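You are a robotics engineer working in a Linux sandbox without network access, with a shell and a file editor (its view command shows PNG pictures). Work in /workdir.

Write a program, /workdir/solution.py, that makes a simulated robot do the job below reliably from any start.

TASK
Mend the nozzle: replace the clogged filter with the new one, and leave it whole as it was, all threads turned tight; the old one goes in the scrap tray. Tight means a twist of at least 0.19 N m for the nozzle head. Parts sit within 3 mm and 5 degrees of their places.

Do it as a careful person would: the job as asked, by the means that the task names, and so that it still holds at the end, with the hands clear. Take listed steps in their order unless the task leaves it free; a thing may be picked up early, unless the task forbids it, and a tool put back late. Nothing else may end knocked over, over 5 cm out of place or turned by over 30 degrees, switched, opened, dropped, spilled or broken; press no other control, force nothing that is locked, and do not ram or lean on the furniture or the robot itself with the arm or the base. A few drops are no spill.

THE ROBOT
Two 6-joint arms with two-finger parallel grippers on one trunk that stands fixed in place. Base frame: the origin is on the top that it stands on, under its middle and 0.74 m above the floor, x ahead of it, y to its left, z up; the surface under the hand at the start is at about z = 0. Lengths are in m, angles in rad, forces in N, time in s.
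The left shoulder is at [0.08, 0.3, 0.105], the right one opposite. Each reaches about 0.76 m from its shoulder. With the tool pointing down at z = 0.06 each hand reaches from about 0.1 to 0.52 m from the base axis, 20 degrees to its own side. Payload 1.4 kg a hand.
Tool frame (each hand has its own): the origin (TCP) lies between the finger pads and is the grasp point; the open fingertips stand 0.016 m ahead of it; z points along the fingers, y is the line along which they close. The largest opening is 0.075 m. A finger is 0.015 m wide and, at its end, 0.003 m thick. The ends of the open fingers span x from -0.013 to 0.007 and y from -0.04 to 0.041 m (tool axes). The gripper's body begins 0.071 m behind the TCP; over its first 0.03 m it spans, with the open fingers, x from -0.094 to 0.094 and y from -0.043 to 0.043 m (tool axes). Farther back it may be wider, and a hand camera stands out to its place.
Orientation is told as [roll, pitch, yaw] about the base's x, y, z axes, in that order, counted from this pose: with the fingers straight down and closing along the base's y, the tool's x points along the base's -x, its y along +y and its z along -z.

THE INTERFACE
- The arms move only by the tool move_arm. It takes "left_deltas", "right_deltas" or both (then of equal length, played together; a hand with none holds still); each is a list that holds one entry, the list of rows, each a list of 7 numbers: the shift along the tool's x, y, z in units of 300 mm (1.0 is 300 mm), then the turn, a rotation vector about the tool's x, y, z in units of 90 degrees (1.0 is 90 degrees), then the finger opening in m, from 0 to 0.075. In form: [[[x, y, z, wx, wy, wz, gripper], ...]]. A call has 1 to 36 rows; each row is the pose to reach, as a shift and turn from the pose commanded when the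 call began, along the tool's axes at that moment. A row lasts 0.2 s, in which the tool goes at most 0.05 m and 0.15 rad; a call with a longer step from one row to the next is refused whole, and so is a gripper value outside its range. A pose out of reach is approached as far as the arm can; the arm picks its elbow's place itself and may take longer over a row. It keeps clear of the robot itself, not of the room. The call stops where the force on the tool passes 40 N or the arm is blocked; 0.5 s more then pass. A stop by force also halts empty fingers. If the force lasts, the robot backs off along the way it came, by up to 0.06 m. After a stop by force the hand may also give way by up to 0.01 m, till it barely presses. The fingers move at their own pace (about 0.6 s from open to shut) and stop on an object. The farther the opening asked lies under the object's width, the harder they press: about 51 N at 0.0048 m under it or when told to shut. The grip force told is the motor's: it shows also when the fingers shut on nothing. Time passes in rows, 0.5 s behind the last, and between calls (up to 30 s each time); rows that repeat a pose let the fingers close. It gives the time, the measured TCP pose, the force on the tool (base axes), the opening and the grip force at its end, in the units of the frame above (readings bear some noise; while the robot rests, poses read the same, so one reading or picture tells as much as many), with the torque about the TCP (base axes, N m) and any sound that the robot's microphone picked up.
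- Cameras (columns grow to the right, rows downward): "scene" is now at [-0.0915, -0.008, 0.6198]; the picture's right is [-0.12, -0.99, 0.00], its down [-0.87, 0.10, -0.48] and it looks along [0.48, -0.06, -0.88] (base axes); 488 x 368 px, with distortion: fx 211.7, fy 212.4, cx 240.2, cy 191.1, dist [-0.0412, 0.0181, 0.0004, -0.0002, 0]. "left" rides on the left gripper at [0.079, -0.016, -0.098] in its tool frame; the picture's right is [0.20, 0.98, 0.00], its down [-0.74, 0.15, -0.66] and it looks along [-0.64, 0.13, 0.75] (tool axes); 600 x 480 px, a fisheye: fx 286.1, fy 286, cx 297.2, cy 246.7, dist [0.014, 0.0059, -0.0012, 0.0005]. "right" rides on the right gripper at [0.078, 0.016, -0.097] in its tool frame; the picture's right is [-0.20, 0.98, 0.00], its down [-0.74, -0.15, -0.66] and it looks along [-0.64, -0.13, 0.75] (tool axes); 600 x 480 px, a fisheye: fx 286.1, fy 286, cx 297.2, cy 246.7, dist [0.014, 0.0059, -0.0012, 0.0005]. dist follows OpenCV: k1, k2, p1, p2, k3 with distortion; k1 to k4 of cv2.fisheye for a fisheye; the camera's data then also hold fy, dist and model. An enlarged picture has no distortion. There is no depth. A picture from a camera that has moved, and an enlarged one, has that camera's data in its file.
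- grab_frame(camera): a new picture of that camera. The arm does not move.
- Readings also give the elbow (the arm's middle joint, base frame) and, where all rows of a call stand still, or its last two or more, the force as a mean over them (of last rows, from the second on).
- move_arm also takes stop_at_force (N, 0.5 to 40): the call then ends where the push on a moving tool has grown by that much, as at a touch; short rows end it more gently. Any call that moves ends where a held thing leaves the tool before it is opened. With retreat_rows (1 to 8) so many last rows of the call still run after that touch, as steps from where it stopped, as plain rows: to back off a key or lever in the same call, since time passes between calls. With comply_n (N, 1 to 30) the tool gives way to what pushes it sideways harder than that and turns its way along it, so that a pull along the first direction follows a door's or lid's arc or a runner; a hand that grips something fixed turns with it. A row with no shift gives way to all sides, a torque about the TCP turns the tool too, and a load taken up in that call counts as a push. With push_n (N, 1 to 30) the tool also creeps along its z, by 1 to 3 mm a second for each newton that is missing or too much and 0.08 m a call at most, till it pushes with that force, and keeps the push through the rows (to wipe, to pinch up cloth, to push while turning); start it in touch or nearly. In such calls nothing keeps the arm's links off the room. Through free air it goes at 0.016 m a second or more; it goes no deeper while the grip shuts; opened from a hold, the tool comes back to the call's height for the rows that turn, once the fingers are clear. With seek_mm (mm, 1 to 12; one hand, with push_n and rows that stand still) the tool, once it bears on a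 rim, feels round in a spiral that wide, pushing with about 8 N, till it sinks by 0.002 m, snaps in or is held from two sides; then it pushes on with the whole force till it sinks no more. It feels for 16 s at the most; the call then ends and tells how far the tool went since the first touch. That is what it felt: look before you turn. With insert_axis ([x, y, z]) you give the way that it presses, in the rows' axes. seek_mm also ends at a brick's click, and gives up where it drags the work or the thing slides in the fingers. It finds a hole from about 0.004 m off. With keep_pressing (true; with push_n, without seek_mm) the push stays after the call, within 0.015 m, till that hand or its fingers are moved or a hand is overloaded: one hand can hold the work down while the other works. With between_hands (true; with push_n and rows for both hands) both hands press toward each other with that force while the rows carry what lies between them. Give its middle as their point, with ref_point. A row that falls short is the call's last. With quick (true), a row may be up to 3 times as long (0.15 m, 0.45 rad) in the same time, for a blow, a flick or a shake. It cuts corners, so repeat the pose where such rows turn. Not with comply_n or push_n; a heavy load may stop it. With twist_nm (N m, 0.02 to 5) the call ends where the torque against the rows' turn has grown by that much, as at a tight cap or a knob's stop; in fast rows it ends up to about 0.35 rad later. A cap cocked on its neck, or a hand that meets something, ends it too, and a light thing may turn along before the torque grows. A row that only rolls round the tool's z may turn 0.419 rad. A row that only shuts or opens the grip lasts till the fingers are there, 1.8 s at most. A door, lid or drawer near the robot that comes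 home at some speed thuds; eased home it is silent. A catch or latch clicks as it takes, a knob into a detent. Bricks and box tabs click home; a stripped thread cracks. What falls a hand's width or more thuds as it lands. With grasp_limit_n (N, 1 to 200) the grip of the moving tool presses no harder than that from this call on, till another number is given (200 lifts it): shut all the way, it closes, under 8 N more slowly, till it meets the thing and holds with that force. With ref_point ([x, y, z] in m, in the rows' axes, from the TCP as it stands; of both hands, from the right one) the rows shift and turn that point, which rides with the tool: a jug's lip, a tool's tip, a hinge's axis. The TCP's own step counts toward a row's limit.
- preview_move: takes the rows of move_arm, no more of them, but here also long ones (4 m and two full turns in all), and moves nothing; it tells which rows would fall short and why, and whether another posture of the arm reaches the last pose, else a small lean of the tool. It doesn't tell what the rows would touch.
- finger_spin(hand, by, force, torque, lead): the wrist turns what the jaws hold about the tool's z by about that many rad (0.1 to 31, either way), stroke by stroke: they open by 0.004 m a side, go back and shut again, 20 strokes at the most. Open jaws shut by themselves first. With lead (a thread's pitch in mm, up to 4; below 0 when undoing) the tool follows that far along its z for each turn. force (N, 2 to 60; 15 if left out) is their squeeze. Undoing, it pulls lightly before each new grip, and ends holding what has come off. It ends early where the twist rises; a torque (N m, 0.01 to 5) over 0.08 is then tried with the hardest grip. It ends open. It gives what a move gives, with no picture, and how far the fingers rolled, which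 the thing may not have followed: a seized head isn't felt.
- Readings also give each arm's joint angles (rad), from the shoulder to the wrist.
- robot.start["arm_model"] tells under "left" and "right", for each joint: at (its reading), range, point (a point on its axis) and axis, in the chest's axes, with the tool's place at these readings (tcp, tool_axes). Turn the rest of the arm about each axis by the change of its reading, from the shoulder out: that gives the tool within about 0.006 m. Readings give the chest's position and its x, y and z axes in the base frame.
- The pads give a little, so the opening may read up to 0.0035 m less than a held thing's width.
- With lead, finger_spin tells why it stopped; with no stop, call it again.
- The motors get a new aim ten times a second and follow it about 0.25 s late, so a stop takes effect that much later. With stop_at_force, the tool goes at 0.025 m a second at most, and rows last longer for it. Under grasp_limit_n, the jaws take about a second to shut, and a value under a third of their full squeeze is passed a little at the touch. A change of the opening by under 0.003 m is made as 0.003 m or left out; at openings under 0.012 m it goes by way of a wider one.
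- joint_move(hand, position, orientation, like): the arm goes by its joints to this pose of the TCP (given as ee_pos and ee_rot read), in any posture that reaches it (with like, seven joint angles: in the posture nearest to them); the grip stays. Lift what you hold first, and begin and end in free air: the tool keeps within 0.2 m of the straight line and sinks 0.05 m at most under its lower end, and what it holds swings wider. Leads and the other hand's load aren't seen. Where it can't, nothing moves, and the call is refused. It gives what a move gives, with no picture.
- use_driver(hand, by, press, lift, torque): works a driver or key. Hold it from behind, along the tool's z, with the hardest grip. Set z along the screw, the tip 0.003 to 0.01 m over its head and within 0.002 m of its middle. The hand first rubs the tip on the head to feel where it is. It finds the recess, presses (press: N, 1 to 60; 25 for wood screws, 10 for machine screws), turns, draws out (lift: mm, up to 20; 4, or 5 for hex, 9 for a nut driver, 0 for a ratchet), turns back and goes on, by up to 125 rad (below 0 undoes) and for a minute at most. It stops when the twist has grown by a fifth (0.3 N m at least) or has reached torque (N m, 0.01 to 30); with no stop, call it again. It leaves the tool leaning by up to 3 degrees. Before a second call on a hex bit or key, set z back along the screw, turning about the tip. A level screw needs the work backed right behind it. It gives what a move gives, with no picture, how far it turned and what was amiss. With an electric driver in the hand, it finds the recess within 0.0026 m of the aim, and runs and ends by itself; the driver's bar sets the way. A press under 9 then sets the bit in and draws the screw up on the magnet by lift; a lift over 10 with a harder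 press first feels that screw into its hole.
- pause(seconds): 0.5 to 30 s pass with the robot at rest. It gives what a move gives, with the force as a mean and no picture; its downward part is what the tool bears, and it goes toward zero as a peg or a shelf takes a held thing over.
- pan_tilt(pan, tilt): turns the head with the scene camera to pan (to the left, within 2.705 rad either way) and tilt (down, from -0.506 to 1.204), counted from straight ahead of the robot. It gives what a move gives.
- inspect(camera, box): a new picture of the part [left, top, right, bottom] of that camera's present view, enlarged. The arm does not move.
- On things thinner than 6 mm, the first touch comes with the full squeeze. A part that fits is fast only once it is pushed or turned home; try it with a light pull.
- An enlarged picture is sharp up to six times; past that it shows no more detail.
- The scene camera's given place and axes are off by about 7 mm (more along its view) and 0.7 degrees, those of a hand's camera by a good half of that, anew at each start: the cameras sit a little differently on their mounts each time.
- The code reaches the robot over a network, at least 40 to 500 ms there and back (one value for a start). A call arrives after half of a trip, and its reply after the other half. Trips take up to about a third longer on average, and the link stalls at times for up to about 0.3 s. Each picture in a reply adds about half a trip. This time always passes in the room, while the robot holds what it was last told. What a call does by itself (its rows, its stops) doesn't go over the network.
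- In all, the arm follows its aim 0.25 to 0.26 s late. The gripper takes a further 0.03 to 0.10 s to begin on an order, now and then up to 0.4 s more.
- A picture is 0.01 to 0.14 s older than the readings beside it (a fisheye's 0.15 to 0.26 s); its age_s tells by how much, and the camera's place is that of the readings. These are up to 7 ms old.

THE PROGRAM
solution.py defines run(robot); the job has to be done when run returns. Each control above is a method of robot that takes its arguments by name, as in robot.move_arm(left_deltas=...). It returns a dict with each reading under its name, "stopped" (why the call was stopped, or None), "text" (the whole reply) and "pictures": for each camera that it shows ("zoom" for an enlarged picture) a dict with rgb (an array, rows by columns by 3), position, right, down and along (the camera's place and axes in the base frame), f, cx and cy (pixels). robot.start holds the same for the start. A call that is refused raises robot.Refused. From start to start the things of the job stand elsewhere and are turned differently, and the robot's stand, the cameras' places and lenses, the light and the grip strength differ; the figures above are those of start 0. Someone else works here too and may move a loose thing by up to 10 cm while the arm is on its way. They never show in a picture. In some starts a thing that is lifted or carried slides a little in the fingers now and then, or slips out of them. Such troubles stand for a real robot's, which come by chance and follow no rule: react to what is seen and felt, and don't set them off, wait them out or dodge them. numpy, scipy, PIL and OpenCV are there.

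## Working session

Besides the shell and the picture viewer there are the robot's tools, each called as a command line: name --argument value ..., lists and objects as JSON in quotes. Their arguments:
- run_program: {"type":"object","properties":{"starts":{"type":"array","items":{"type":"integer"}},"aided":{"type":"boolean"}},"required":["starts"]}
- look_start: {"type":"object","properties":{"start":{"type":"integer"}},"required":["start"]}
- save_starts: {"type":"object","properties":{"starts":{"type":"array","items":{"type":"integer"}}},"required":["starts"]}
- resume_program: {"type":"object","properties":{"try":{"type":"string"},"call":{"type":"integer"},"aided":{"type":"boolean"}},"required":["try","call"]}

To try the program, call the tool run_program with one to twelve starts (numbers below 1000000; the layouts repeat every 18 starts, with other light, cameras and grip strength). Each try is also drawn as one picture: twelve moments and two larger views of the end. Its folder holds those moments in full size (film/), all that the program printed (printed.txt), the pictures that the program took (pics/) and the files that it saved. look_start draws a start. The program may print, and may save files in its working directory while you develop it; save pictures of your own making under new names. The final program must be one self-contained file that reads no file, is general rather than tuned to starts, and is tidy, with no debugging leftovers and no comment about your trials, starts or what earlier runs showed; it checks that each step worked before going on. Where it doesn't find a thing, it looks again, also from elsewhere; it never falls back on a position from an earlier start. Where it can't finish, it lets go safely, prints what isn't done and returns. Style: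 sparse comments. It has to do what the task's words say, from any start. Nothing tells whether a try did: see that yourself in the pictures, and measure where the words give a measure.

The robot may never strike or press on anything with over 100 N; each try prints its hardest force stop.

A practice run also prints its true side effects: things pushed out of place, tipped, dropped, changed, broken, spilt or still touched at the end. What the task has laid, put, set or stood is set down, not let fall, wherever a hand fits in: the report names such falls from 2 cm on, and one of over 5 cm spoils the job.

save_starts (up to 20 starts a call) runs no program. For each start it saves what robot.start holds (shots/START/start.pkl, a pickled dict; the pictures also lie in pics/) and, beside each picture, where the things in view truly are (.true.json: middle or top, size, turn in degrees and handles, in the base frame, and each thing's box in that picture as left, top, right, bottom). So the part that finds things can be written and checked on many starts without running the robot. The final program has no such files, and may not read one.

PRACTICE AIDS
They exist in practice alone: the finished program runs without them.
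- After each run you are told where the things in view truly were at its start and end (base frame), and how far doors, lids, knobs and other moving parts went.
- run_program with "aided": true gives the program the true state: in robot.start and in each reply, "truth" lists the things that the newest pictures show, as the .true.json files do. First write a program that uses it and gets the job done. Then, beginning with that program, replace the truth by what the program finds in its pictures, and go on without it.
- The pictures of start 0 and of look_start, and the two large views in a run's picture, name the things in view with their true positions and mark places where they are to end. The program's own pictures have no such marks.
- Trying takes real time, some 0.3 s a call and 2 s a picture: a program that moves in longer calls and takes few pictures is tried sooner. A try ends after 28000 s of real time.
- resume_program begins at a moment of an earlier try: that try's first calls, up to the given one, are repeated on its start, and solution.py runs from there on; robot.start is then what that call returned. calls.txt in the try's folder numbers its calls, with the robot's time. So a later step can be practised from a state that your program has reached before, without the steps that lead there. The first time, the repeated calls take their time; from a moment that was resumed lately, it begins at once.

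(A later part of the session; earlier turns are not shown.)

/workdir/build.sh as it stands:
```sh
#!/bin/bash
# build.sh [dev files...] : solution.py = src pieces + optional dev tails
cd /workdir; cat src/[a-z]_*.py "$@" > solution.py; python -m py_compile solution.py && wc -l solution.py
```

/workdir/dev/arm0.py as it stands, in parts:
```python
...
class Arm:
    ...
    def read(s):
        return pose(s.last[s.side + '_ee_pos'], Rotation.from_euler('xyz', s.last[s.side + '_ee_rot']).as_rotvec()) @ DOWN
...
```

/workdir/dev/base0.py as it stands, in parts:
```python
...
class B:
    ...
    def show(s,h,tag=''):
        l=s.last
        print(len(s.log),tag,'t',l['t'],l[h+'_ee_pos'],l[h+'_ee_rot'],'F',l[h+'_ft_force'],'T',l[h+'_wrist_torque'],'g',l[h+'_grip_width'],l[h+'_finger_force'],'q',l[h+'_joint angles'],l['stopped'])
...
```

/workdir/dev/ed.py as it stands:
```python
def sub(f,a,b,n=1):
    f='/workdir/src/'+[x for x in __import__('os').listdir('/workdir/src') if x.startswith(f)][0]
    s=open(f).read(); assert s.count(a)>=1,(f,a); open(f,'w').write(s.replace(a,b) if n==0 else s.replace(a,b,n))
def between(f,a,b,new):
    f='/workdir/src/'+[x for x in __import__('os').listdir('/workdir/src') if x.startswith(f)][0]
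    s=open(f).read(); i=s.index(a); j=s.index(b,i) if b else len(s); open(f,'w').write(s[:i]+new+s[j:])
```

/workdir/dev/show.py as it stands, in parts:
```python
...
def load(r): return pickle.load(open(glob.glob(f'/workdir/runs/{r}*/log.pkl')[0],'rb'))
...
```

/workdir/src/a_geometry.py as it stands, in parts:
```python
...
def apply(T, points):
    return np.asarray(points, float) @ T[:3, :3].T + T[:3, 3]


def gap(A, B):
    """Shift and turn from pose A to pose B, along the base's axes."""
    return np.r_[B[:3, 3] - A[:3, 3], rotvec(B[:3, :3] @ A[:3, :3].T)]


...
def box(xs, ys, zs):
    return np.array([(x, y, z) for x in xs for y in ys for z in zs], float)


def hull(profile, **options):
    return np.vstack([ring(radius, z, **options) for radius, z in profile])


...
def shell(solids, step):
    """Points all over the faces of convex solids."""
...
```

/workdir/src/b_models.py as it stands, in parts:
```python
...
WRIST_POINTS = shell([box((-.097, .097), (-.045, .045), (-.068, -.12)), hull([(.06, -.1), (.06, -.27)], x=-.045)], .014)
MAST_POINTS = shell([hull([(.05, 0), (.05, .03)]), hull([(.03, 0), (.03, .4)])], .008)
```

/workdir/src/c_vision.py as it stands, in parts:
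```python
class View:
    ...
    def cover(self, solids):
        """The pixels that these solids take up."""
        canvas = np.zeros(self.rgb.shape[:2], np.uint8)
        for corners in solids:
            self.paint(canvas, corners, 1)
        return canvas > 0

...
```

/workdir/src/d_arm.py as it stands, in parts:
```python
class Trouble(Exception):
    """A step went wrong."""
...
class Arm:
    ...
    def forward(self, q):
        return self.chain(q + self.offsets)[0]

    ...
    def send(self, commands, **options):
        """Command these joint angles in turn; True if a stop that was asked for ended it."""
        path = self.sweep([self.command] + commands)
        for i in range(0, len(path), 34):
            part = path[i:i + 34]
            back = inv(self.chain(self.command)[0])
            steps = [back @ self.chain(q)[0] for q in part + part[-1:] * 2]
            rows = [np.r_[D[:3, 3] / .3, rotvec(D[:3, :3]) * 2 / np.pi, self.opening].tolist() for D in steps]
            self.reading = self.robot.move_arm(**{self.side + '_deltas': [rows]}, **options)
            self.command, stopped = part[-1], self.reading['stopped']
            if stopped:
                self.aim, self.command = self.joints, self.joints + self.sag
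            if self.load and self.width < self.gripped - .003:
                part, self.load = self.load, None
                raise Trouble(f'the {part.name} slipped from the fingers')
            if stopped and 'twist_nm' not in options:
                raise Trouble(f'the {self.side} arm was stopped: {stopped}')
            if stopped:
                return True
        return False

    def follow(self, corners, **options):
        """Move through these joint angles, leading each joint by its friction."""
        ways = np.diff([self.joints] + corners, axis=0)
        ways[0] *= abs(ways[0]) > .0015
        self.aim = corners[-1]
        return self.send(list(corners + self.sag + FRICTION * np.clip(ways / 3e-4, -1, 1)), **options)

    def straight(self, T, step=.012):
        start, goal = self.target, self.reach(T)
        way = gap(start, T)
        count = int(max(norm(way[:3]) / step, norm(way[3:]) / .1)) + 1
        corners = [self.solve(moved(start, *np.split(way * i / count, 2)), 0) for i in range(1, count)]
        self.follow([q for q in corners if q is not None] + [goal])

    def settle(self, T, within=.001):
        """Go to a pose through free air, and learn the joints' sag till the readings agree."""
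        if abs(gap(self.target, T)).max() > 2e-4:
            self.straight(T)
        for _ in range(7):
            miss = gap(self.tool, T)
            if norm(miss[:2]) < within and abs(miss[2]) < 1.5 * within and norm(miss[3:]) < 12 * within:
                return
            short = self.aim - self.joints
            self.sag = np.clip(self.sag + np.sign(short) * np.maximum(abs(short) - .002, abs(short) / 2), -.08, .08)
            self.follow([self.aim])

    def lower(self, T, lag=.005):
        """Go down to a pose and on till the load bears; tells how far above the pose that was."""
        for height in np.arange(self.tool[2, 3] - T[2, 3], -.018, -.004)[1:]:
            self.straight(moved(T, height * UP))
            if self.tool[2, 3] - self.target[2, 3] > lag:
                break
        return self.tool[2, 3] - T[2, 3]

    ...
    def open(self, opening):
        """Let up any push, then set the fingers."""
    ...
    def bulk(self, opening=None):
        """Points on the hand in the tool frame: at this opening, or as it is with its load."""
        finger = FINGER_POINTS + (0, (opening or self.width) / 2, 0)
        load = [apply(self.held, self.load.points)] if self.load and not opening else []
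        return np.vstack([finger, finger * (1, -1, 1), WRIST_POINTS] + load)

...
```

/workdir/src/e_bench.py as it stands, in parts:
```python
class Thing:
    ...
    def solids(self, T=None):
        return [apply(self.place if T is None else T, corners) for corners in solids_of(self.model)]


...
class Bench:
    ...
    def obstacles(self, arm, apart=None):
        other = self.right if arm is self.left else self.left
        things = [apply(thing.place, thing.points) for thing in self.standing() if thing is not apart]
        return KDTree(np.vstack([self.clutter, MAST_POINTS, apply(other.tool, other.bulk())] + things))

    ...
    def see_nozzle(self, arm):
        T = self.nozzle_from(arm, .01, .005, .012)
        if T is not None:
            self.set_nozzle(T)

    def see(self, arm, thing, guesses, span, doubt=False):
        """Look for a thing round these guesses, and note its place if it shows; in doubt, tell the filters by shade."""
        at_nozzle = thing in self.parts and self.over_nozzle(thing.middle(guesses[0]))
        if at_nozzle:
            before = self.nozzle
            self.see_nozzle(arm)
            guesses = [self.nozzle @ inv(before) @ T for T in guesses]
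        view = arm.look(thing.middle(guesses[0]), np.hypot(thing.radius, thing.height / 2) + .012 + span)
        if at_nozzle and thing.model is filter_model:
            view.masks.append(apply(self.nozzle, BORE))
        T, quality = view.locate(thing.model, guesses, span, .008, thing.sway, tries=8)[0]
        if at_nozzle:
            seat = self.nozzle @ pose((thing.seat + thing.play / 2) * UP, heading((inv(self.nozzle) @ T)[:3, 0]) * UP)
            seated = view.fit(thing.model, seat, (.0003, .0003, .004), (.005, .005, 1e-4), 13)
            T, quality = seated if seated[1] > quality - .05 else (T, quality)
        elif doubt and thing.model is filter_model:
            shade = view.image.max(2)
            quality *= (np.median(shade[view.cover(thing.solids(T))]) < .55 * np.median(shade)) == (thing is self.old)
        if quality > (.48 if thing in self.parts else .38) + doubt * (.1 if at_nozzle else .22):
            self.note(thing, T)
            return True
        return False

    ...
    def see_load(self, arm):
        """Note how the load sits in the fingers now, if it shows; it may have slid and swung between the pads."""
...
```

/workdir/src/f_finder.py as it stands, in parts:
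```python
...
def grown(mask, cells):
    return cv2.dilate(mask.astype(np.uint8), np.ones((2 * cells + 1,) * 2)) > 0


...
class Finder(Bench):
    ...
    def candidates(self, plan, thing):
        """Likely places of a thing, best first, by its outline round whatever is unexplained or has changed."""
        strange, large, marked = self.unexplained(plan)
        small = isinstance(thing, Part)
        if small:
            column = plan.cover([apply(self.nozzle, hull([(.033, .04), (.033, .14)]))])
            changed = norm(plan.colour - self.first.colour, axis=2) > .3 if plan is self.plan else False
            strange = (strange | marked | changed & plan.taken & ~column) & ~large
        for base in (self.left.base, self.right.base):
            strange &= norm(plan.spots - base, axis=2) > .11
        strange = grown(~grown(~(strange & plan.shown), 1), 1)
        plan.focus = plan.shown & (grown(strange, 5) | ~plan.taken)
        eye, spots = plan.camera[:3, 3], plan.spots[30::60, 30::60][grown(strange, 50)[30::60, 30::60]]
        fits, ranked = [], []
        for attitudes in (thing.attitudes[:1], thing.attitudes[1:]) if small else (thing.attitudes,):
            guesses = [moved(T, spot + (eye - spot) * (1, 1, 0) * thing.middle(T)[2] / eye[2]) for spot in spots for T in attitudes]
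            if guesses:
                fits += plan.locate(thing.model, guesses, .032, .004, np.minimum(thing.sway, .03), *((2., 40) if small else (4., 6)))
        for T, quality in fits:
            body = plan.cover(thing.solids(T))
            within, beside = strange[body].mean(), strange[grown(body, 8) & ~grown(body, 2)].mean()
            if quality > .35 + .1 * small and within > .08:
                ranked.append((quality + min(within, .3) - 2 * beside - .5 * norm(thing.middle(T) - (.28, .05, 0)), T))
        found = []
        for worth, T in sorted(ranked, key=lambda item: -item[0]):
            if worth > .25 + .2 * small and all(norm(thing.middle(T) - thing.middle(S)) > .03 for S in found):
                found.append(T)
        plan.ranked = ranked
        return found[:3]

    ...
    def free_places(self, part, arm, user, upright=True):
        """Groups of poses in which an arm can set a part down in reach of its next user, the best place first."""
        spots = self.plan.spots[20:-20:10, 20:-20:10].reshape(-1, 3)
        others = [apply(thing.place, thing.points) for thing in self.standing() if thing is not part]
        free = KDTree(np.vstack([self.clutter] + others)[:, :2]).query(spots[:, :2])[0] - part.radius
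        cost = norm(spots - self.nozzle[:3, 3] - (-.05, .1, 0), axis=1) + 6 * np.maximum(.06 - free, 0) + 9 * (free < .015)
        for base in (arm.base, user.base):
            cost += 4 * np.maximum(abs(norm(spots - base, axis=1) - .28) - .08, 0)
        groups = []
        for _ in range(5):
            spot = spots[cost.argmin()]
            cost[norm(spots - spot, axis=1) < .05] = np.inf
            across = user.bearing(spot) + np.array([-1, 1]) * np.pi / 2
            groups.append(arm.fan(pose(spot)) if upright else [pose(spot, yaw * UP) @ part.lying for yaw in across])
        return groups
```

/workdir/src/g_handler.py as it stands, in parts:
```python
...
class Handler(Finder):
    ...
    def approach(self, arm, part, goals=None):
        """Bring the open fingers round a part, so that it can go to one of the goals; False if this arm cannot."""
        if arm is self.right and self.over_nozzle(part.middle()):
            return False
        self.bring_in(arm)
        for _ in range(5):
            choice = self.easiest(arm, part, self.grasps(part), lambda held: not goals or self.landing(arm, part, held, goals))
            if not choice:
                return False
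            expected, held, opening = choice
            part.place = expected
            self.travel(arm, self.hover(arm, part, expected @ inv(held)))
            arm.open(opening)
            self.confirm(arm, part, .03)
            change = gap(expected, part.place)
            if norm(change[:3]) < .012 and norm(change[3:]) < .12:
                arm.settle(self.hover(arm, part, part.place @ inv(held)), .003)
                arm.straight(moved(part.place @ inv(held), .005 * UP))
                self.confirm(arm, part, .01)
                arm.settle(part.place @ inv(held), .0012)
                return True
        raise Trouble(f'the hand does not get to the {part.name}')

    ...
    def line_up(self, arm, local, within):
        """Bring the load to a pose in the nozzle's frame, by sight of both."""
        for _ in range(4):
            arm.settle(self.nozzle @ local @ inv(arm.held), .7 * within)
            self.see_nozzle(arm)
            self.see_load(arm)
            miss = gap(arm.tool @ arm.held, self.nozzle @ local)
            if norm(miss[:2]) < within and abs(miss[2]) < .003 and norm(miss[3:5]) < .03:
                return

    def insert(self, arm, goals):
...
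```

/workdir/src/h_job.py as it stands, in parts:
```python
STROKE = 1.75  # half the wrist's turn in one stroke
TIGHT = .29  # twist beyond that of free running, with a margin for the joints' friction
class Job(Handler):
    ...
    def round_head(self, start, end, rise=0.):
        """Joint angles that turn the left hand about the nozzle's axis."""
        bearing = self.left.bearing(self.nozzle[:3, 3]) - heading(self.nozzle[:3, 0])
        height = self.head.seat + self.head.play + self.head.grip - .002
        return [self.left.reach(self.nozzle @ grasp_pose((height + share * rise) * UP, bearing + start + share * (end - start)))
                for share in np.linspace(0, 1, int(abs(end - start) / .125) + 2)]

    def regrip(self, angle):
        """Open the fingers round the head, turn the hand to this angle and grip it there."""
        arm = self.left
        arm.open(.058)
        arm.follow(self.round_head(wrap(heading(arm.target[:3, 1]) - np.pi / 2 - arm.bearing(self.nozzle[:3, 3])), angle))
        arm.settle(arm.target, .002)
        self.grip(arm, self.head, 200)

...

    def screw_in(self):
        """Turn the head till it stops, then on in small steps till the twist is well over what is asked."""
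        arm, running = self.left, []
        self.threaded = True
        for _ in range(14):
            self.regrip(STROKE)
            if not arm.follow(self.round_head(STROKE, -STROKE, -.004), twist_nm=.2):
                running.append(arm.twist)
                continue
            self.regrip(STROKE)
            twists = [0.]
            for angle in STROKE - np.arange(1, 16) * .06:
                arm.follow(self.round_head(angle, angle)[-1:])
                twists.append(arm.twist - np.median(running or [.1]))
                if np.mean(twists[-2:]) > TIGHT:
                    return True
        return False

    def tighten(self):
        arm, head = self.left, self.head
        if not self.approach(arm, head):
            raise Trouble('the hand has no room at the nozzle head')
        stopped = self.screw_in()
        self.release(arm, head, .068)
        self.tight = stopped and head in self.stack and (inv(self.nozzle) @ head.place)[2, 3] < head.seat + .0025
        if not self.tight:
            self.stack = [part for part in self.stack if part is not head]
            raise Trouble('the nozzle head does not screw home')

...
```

```bash
cd /workdir; ls runs/019_start18/film | head -20; python dev/show.py 019_start18 261 391 | cut -c1-150 | awk '{print}' | sed -n 1,135p | cut -d' ' -f1,3,5-20 | awk 'NR>14' | head -120
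```

```text
00_0s.png
01_30s.png
02_69s.png
03_92s.png
04_137s.png
05_174s.png
06_250s.png
07_312s.png
08_428s.png
09_541s.png
10_710s.png
11_761s.png
275 open<regrip 114 105] e [-0.2 0.6 0.1] [3 0 2] F [1 0 -1] w 39.4 
276 open<regrip 114 105] e [0.2 0.6 0.5] [1 1 2] F [-1 1 -1] w 58.5 
277 regrip<screw_in 113 105] e [1.0 0.0 -0.5] [3 5 1] F [4 -1 0] w 58.5 
278 shut<grip 114 105] e [0.2 0.4 -0.4] [-1 7 5] F [6 -3 3] w 39.4 
279 screw_in<tighten 114 105] e [0.1 -1.4 2.9] [-9 8 3] F [4 -3 3] w 39.4 
280 open<regrip 114 105] e [-0.4 0.3 -0.1] [-0 3 1] F [-0 0 0] w 39.4 
281 open<regrip 114 105] e [-0.5 0.4 -0.1] [-0 3 3] F [0 2 -0] w 58.5 
282 regrip<screw_in 114 105] e [0.9 0.5 -0.5] [-1 2 7] F [3 -3 1] w 58.5 
283 shut<grip 114 105] e [-0.1 0.6 -0.6] [-1 6 9] F [4 -2 1] w 38.4 
284 screw_in<tighten 114 105] e [-0.8 -1.5 2.9] [-10 6 -4] F [6 -4 5] w 38.4 
285 open<regrip 114 104] e [-0.2 0.6 -0.1] [-0 3 2] F [-0 2 -1] w 38.4 
286 open<regrip 114 104] e [-0.2 0.6 -0.7] [1 4 2] F [-1 1 -1] w 57.5 
287 regrip<screw_in 114 105] e [1.0 0.4 -0.5] [0 4 9] F [3 -2 1] w 57.5 
288 shut<grip 114 105] e [0.2 0.1 -0.5] [1 6 7] F [5 -2 3] w 39.4 
289 screw_in<tighten 114 104] e [-0.5 -1.0 2.0] [-6 6 10] F [3 -2 3] w 39.4 
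290 open<regrip 115 104] e [0.3 0.5 0.0] [0 0 3] F [0 -0 0] w 39.4 
291 open<regrip 115 104] e [0.3 0.5 0.0] [0 0 3] F [1 -0 -0] w 58.1 
292 regrip<screw_in 114 105] e [-0.3 0.7 -0.5] [-2 4 5] F [3 -2 1] w 58.1 
293 shut<grip 114 105] e [0.5 1.0 -0.5] [-3 2 7] F [1 -2 -0] w 39.4 
294 screw_in<tighten 114 105] e [-1.3 -1.5 3.5] [-10 3 -3134] F [1 -0 1] w 39.4 
295 open<regrip 114 105] e [0.0 0.0 0.0] [0 0 0] F [1 -0 1] w 39.4 
296 open<regrip 114 105] e [-0.1 0.1 0.0] [-0 0 -2] F [3 -1 0] w 57.5 
297 regrip<screw_in 114 104] e [-0.9 0.4 -1.4] [1 6 14] F [4 -2 1] w 57.5 
298 shut<grip 113 104] e [0.1 -0.2 -1.5] [-3 -2 16] F [2 -1 0] w 38.8 
299 screw_in<tighten 113 104] e [-1.0 0.0 -2.2] [1 2 18] F [-4 1 1] w 38.8 
300 screw_in<tighten 113 104] e [-1.3 -0.1 -2.0] [3 8 9] F [-5 4 -1] w 38.8 
301 screw_in<tighten 113 103] e [-0.8 -0.4 -2.3] [2 4 16] F [-4 1 0] w 38.8 
302 screw_in<tighten 113 103] e [-1.0 -0.2 -2.3] [2 7 13] F [-5 2 -1] w 38.8 
303 screw_in<tighten 113 104] e [-0.7 -0.5 -1.5] [2 4 14] F [-4 2 -0] w 38.8 
304 screw_in<tighten 113 104] e [-1.0 -0.3 -1.5] [-1 7 15] F [-3 3 -0] w 38.8 
305 screw_in<tighten 113 104] e [-1.4 -0.7 -1.8] [3 6 18] F [-4 3 -1] w 38.8 
306 screw_in<tighten 113 104] e [-1.1 -0.3 -1.3] [-3 9 16] F [-5 1 -0] w 38.8 
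307 screw_in<tighten 113 104] e [-1.5 -0.5 -2.2] [-0 11 15] F [-4 2 0] w 38.8 
308 screw_in<tighten 113 104] e [-1.2 -0.4 -2.0] [2 10 17] F [-2 3 0] w 38.8 
309 screw_in<tighten 113 104] e [-1.3 -0.9 -2.1] [2 7 12] F [-4 3 0] w 38.8 
310 screw_in<tighten 114 104] e [-0.9 -0.4 -1.5] [-0 7 17] F [-5 3 0] w 38.4 
311 screw_in<tighten 113 104] e [-1.5 -0.7 -1.6] [0 8 19] F [-4 3 0] w 38.4 
312 screw_in<tighten 114 104] e [-1.4 -0.5 -1.4] [0 8 14] F [-5 3 -0] w 38.4 
313 screw_in<tighten 114 104] e [-1.3 -0.6 -1.4] [0 8 19] F [-4 2 1] w 38.4 
314 open<regrip 113 105] e [0.8 -0.3 0.3] [-4 -2 5] F [3 -2 1] w 38.4 
315 open<regrip 113 105] e [0.7 -0.1 0.3] [-4 -1 6] F [2 -1 0] w 57.5 
316 regrip<screw_in 114 105] e [-0.8 0.7 -0.8] [0 4 14] F [3 -1 0] w 57.5 
317 shut<grip 113 105] e [-0.1 -0.0 -0.8] [-1 1 18] F [2 -1 -0] w 39.4 
318 screw_in<tighten 113 105] e [-2.0 -2.1 3.0] [-7 2 -2980] F [2 -1 2] w 39.4 
319 open<regrip 113 105] e [-0.1 0.1 0.0] [-0 0 -2] F [1 -1 1] w 39.4 
320 open<regrip 113 105] e [-0.1 0.1 0.0] [-0 0 -2] F [2 -1 1] w 58.1 
321 regrip<screw_in 114 104] e [-1.5 0.6 -1.3] [3 2 12] F [4 -2 1] w 58.1 
322 shut<grip 114 104] e [-0.1 0.5 -1.3] [0 -2 14] F [3 -2 0] w 38.8 
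323 screw_in<tighten 114 104] e [0.1 0.3 -1.3] [2 1 12] F [-4 1 1] w 38.8 
324 screw_in<tighten 114 104] e [0.0 0.5 -1.8] [3 2 12] F [-4 2 0] w 38.8 
325 screw_in<tighten 114 104] e [-0.5 0.3 -1.8] [2 2 16] F [-3 1 1] w 38.8 
326 screw_in<tighten 114 104] e [-0.6 0.6 -1.8] [3 5 13] F [-4 2 -1] w 38.8 
327 screw_in<tighten 113 104] e [-0.8 -0.1 -1.6] [1 2 15] F [-3 2 0] w 38.8 
328 screw_in<tighten 114 105] e [0.0 0.6 -1.1] [0 4 13] F [-5 3 -1] w 38.8 
329 screw_in<tighten 114 104] e [-0.3 0.4 -2.0] [4 5 15] F [-5 4 1] w 38.8 
330 screw_in<tighten 114 104] e [-0.6 0.0 -1.4] [3 5 15] F [-4 4 0] w 38.8 
331 screw_in<tighten 113 104] e [-0.2 -0.5 -1.3] [0 4 17] F [-8 4 0] w 38.8 
332 screw_in<tighten 114 104] e [0.2 -0.2 -1.2] [2 2 13] F [-3 3 0] w 38.8 
333 screw_in<tighten 114 105] e [-0.2 -0.0 -1.2] [1 6 11] F [-4 3 0] w 38.8 
334 screw_in<tighten 114 104] e [0.1 -0.3 -1.7] [2 2 19] F [-3 1 -1] w 38.8 
335 screw_in<tighten 113 105] e [-0.5 -0.5 -1.2] [1 6 10] F [-4 4 0] w 38.8 
336 screw_in<tighten 114 104] e [0.7 -0.5 -1.6] [2 -3 16] F [-3 2 -0] w 38.8 
337 screw_in<tighten 113 104] e [-0.6 -0.6 -1.3] [0 4 17] F [-4 3 -0] w 38.8 
338 open<regrip 114 105] e [1.2 0.3 0.1] [-0 -4 4] F [2 -1 1] w 38.8 
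339 open<regrip 114 105] e [1.2 0.3 0.1] [-0 -4 4] F [1 0 -0] w 57.5 
340 regrip<screw_in 114 104] e [-0.1 0.8 -1.6] [4 4 14] F [3 -1 1] w 57.5 
341 shut<grip 114 105] e [0.3 0.3 -1.0] [2 1 16] F [4 -3 1] w 39.1 
342 screw_in<tighten 113 105] e [-1.8 -1.6 2.8] [-4 4 -3005] F [2 -1 1] w 39.1 
343 open<regrip 113 105] e [-0.0 0.0 0.0] [-0 0 -1] F [2 -0 -0] w 39.1 
344 open<regrip 113 105] e [-0.0 0.0 0.0] [-0 0 -1] F [-0 1 -0] w 58.1 
345 regrip<screw_in 113 105] e [0.5 -0.0 -0.9] [3 6 9] F [4 -3 1] w 58.1 
346 shut<grip 114 105] e [0.4 0.3 -1.0] [2 1 18] F [4 -2 1] w 39.1 
347 screw_in<tighten 112 105] e [-1.2 -1.1 -0.9] [4 4 11] F [-5 2 -1] w 39.1 
348 screw_in<tighten 114 104] e [-0.0 0.5 -1.6] [4 5 16] F [-5 2 0] w 39.1 
349 screw_in<tighten 113 104] e [-0.8 -0.9 -1.5] [4 4 9] F [-5 3 -0] w 39.1 
350 screw_in<tighten 114 104] e [-0.5 0.6 -1.3] [4 6 13] F [-6 2 -0] w 39.1 
351 screw_in<tighten 113 105] e [-0.7 -0.9 -1.2] [0 4 12] F [-4 3 0] w 39.1 
352 screw_in<tighten 113 105] e [-0.8 -0.2 -1.2] [4 4 16] F [-4 3 -0] w 39.1 
353 screw_in<tighten 113 105] e [-0.6 -0.3 -1.1] [-0 8 12] F [-6 4 -1] w 39.1 
354 screw_in<tighten 113 104] e [-0.7 -0.3 -1.4] [3 5 16] F [-4 4 0] w 39.1 
355 screw_in<tighten 113 105] e [-1.0 -0.8 -0.8] [1 6 16] F [-3 2 0] w 39.1 
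356 screw_in<tighten 113 105] e [-0.6 -0.5 -0.7] [1 1 21] F [-3 3 0] w 39.1 
357 screw_in<tighten 113 105] e [-1.7 -0.7 -1.1] [3 9 10] F [-5 4 -1] w 39.1 
358 screw_in<tighten 113 104] e [-0.8 -0.9 -1.3] [5 -1 11] F [-4 4 0] w 39.1 
359 screw_in<tighten 113 105] e [-1.4 -1.0 -1.0] [1 9 16] F [-5 4 1] w 39.1 
360 screw_in<tighten 113 105] e [-0.5 -0.7 -1.0] [4 0 10] F [-6 3 0] w 39.1 
361 screw_in<tighten 113 105] e [-1.3 -1.1 -1.1] [1 9 11] F [-2 3 0] w 39.1 
362 open<regrip 113 105] e [0.4 0.4 -0.0] [0 -0 4] F [-1 1 -0] w 39.1 
363 open<regrip 113 105] e [0.4 0.2 -0.0] [0 -0 8] F [0 0 -0] w 58.1 
364 regrip<screw_in 114 104] e [-0.6 0.5 -1.5] [12 7 14] F [4 -2 1] w 58.1 
365 shut<grip 114 104] e [0.3 0.4 -1.8] [3 -5 18] F [1 -1 0] w 39.1 
366 screw_in<tighten 114 103] e [-0.2 -1.3 1.0] [-2 0 21] F [3 -3 2] w 38.8 
367 open<regrip 114 103] e [0.2 0.6 -0.0] [0 0 6] F [-0 1 0] w 38.8 
368 open<regrip 115 103] e [-0.2 1.0 -0.0] [1 1 8] F [-1 2 -0] w 57.5 
369 regrip<screw_in 114 104] e [-0.4 0.7 -1.3] [8 4 12] F [3 -2 2] w 57.5 
370 shut<grip 114 104] e [0.4 1.0 -1.3] [7 2 16] F [3 -2 2] w 39.4 
371 screw_in<tighten 113 104] e [-0.5 -1.6 2.1] [-5 0 11] F [3 -2 1] w 39.4 
372 open<regrip 114 104] e [-0.1 0.1 -0.0] [0 0 3] F [-1 0 -1] w 39.4 
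373 open<regrip 114 104] e [-0.2 0.2 -0.0] [0 0 5] F [-1 2 -2] w 57.5 
374 regrip<screw_in 114 104] e [0.3 0.7 -1.3] [6 5 16] F [4 -2 0] w 57.5 
375 shut<grip 114 104] e [0.3 0.7 -1.3] [6 5 16] F [3 -1 0] w 39.4 
376 screw_in<tighten 113 104] e [-1.6 -1.7 2.5] [9 -6 3128] F [3 -2 2] w 39.4 
377 open<regrip 113 104] e [0.0 0.0 0.0] [0 0 0] F [2 -0 2] w 39.4 
378 open<regrip 113 104] e [0.0 0.0 0.0] [0 0 0] F [2 -1 1] w 58.1 
379 regrip<screw_in 114 104] e [0.0 0.6 -1.8] [-1 -2 17] F [2 -2 1] w 58.1 
380 shut<grip 114 104] e [0.0 0.6 -1.8] [-1 -2 17] F [2 -1 0] w 38.8 
381 screw_in<tighten 114 104] e [-0.3 0.4 -2.1] [0 0 29] F [-5 2 0] w 38.4 
382 screw_in<tighten 113 104] e [-0.7 -0.1 -1.8] [1 1 24] F [-6 2 -0] w 38.4 
383 screw_in<tighten 114 104] e [-0.4 0.3 -1.8] [0 4 34] F [-6 2 1] w 38.4 
384 screw_in<tighten 113 104] e [-1.0 -0.7 -2.1] [2 4 32] F [-6 4 -0] w 38.4 
385 screw_in<tighten 113 104] e [-0.4 -0.3 -1.6] [-1 2 45] F [-5 2 -1] w 38.4 
386 screw_in<tighten 113 104] e [-0.6 -0.3 -1.5] [1 1 55] F [-5 2 -0] w 38.4 
387 open<release 113 105] e [0.6 -0.4 0.4] [-3 -2 6] F [4 -2 1] w 38.4 
388 open<release 113 104] e [0.6 -0.4 0.1] [-3 -1 6] F [2 -0 1] w 67.7 
389 release<tighten 113 180] e [-1.9 0.1 -1.1] [0 5 5] F [1 -1 -3] w 67.7 
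390 nozzle [309.6 114.2 -0.3] up[5 2] yaw0
391 head_m [309.6 114.1 74.9] up[5 -1] yaw-37
```

View /workdir/runs/019_start18/film.png

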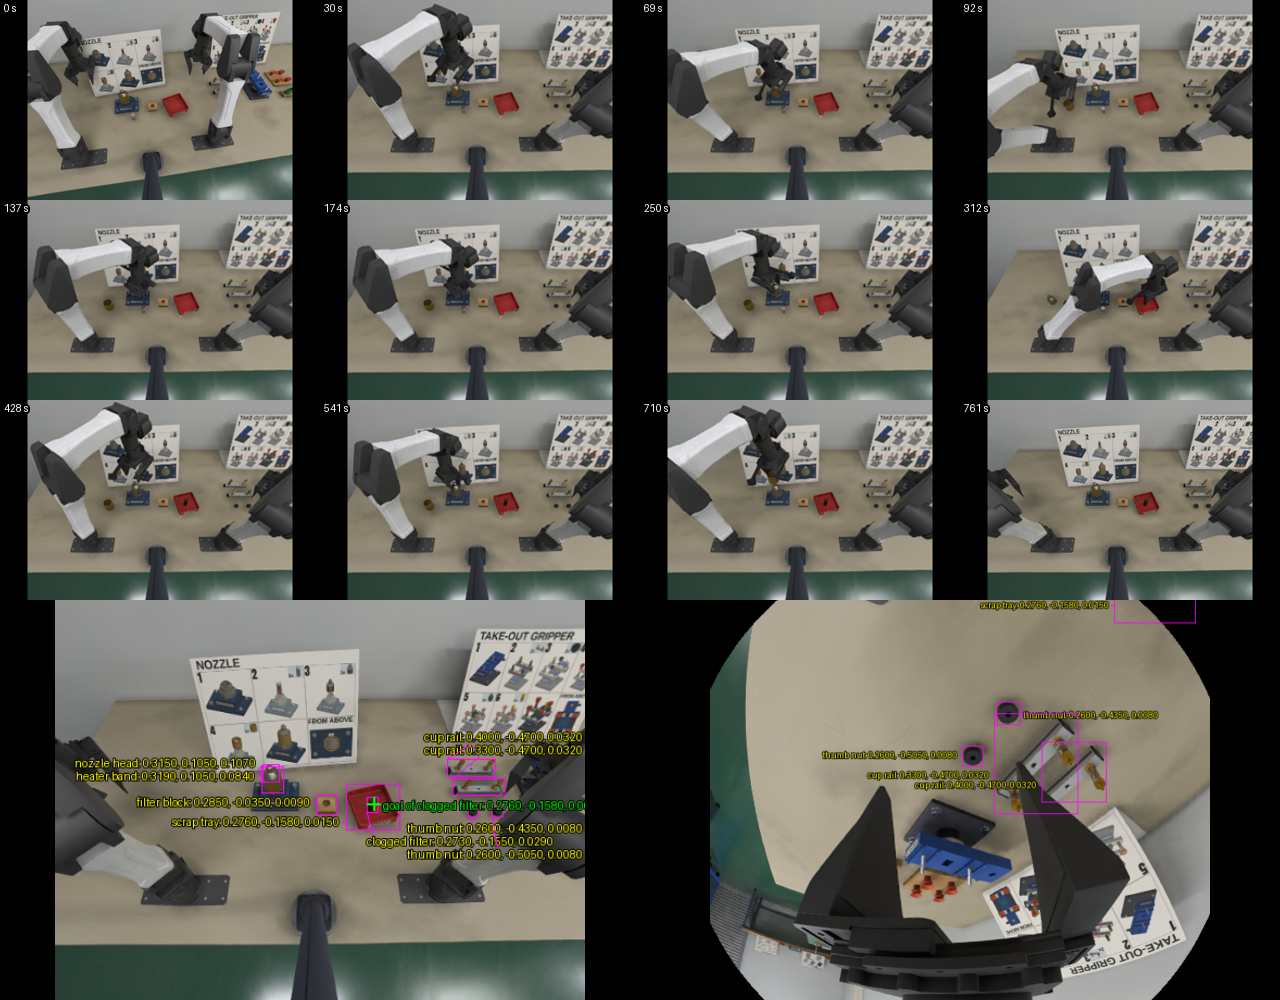

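```bash
cd /workdir; cat > dev/twist.py <<'E'
exec(open('/workdir/dev/show.py').read().split("if __name__")[0])
for r in sys.argv[1:]:
    D=load(r); o=[]
    for e in D['log']:
        if 'screw_in' in e['stack'] and 'regrip' not in e['stack']:
            rp=e['reply']; st=[k for k in rp if k.startswith('stopped in')]
            o.append(('|' if 'twist_nm' in e['args'] else '')+f"{rp['left_wrist_torque'][2]*100:.0f}"+(f"S{st[0].split()[3]}" if st else ''))
    print(r,' '.join(o))
E
python dev/twist.py 019_start18 019_start19 019_start29 019_start35; cat > /tmp/a.py <<'E'
exec(open('/workdir/dev/show.py').read().split("if __name__")[0])
D=load('019_start18')
for e in D['log']:
    if e['n'] in (294,376): print(e['reply']['stopped'],[ (k,v) for k,v in e['reply'].items() if k.startswith('stopped in')])
E
python /tmp/a.py; grep -h "how far\|went\|thread\|turn" runs/019_start18/*.txt | cut -c1-200 | head -5; ls runs/019_start18
```

```text
019_start18 |5 |8 |9 |9 |-7S5 12 10 2 12 15 11 11 13 7 7 10 12 13 7 8 |-6S4 13 9 7 5 11 13 17 13 14 11 14 5 10 9 13 |-3S4 14 9 10 13 15 11 16 9 9 8 11 7 9 13 11 |10 |10 |-13S5 26 32 35 35 41 42
019_start19 |8 |9 |8 |9 |12 |8 |8 |-7S4 17 24 27 30 34 39 37
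019_start29 |8 |-9S3 7 9 12 10 13 8 10 8 10 14 10 11 9 7 15 |-14S5 12 6 10 5 7 9 9 11 10 9 8 13 10 11 8 |-12S3 4 10 11 12 11 5 10 11 12 11 7 9 7 11 9 |3 |9 |6 |-3S25 10 11 8 12 9 8 10 7 11 14 10 9 12 12 6 |6 |-11S7 9 16 17 26 30 32 41
019_start35 |-12S20 16 10 11 8 12 8 14 10 7 10 11 14 13 15 8 |-7S20 13 8 10 9 9 16 12 10 11 11 12 14 16 13 9 |9 |15 |10 |-4S4 13 7 11 12 13 12 10 11 9 15 8 8 12 9 12 |10 |-5S31 15 16 21 28 33 32 38 43
stopped in row 5 (left hand): the torque grew by the amount asked; the commanded pose is now the measured one [('stopped in row 5 (left hand)', 'the torque grew by the amount asked; the commanded pose is now the measured one')]
stopped in row 5 (left hand): the torque grew by the amount asked; the commanded pose is now the measured one [('stopped in row 5 (left hand)', 'the torque grew by the amount asked; the commanded pose is now the measured one')]
calls.txt
film
film.png
log.pkl
pics
printed.txt
solution.py
```

```bash
cd /workdir; cat > /tmp/e.py <<'E'
exec(open('/workdir/dev/ed.py').read())
sub('b',"MAST_POINTS = shell([hull([(.05, 0), (.05, .03)]), hull([(.03, 0), (.03, .4)])], .008)",
"""MAST_POINTS = shell([hull([(.05, 0), (.05, .03)]), hull([(.03, 0), (.03, .4)])], .008)
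SHOULDER_POINTS = shell([box((-.04, .04), (-.105, .105), (0, .022)), hull([(.07, 0), (.075, .1), (.06, .15), (.02, .175)])], .008)""")
sub('e',"""        return KDTree(np.vstack([self.clutter, MAST_POINTS, apply(other.tool, other.bulk())] + things))""",
"""        body = [MAST_POINTS, SHOULDER_POINTS + arm.base, SHOULDER_POINTS + other.base, apply(other.tool, other.bulk())]
        return KDTree(np.vstack([self.clutter] + body + things))""")
between('d',"            self.command, stopped = part[-1]","    def follow(",'''            self.command, stopped = part[-1], self.reading['stopped']
            short = any('out of reach' in name for name in self.reading)
            if stopped or short:
                self.aim, self.command = self.joints, self.joints + self.sag
            if self.load and self.width < self.gripped - .003:
                part, self.load = self.load, None
                raise Trouble(f'the {part.name} slipped from the fingers')
            if short or stopped and 'twist_nm' not in options:
                raise Trouble(f'the {self.side} arm did not get there: {stopped or "out of reach"}')
            if stopped:
                return True
        return False

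''')
between('d',"    def settle(","    def lower(",'''    def settle(self, T, within=.001):
        """Go to a pose through free air, and learn the joints' sag till the readings agree; False if held up."""
        if abs(gap(self.target, T)).max() > 2e-4:
            self.straight(T)
        known = self.sag
        for _ in range(7):
            miss = gap(self.tool, T)
            if norm(miss[:2]) < within and abs(miss[2]) < 1.5 * within and norm(miss[3:]) < 12 * within:
                return True
            short = self.aim - self.joints
            self.sag = self.sag + np.sign(short) * np.maximum(abs(short) - .002, abs(short) / 2)
            self.follow([self.aim])
            if norm(gap(self.forward(self.aim + known), self.forward(self.aim + self.sag))[:3]) > .025:
                break
        free = norm(gap(self.tool, T)[:3]) < .004
        self.sag = self.sag if free else known
        return free

''')
sub('g',"""                arm.settle(part.place @ inv(held), .0012)
                return True
""","""                if arm.settle(part.place @ inv(held), .0012):
                    return True
""")
sub('g',"""            arm.settle(self.nozzle @ local @ inv(arm.held), .7 * within)
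            self.see_nozzle(arm)
            self.see_load(arm)
            miss = gap(arm.tool @ arm.held, self.nozzle @ local)
            if norm(miss[:2]) < within and abs(miss[2]) < .003 and norm(miss[3:5]) < .03:
                return
""","""            free = arm.settle(self.nozzle @ local @ inv(arm.held), .7 * within)
            self.see_nozzle(arm)
            self.see_load(arm)
            miss = gap(arm.tool @ arm.held, self.nozzle @ local)
            if not free or norm(miss[:2]) < within and abs(miss[2]) < .003 and norm(miss[3:5]) < .03:
                return
""")
sub('f',"abs(norm(spots - base, axis=1) - .28) - .08","abs(norm(spots - base, axis=1) - .3) - .06")
sub('f',"""        for T, quality in fits:
            body = plan.cover(thing.solids(T))
            within, beside = strange[body].mean(), strange[grown(body, 8) & ~grown(body, 2)].mean()
            if quality > .35 + .1 * small and within > .08:
""","""        for T, quality in fits:
            body = plan.cover(thing.solids(T))
            within, beside = (strange[mask].sum() / (mask.sum() + 1) for mask in (body, grown(body, 8) & ~grown(body, 2)))
            if quality > .35 + .1 * small and within > .08:
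""")
sub('e',"elif doubt and thing.model is filter_model:","elif doubt and thing.model is filter_model and quality > .5:")
between('h',"    def screw_in(","    def tighten(",'''    def screw_in(self):
        """Turn the head in strokes; wherever it resists, go on in small steps till the twist is well over what is asked."""
        arm, running = self.left, [.1]
        self.threaded = True
        for _ in range(22):
            self.regrip(STROKE)
            twists = [0.]
            for angle in STROKE - np.arange(1, 16) * .06:
                arm.follow(self.round_head(angle, angle)[-1:])
                twists.append(arm.twist - np.median(running))
                if np.mean(twists[-2:]) > TIGHT:
                    return True
                if len(twists) > 3 and np.mean(twists[-3:]) < .05:
                    break
            if not arm.follow(self.round_head(angle, -STROKE, -.004), twist_nm=.17):
                running.append(arm.twist)
        return False

''')
E
python /tmp/e.py; ./build.sh dev/tail.py; python - <<'E'
exec(open('/workdir/dev/show.py').read().split("if __name__")[0])
for r in ['019_start18','019_start29','019_start35']:
    D=load(r); S=np.array([e['sag'] for e in D['log'] if 'sag' in e]); print((S.min(0)*1000).round(),(S.max(0)*1000).round())
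E
```

```text
1393 solution.py
[ -8. -19. -20.  -8. -11. -13.] [ 2.  7.  2. 13.  6.  4.]
[ -4. -17. -16. -10. -13. -27.] [ 2.  7.  7. 17.  3.  6.]
[-14. -13. -19. -18. -18. -42.] [ 4. 25.  5. 13.  5.  7.]
```

```bash
cd /workdir; cat > /tmp/e.py <<'E'
exec(open('/workdir/dev/ed.py').read())
sub('d',"self.aim, self.command = self.joints, self.joints + self.sag","self.aim, self.command, self.sag = self.joints, self.joints, np.zeros(6)")
E
python /tmp/e.py; ./build.sh dev/tail.py
```

```text
1393 solution.py
```

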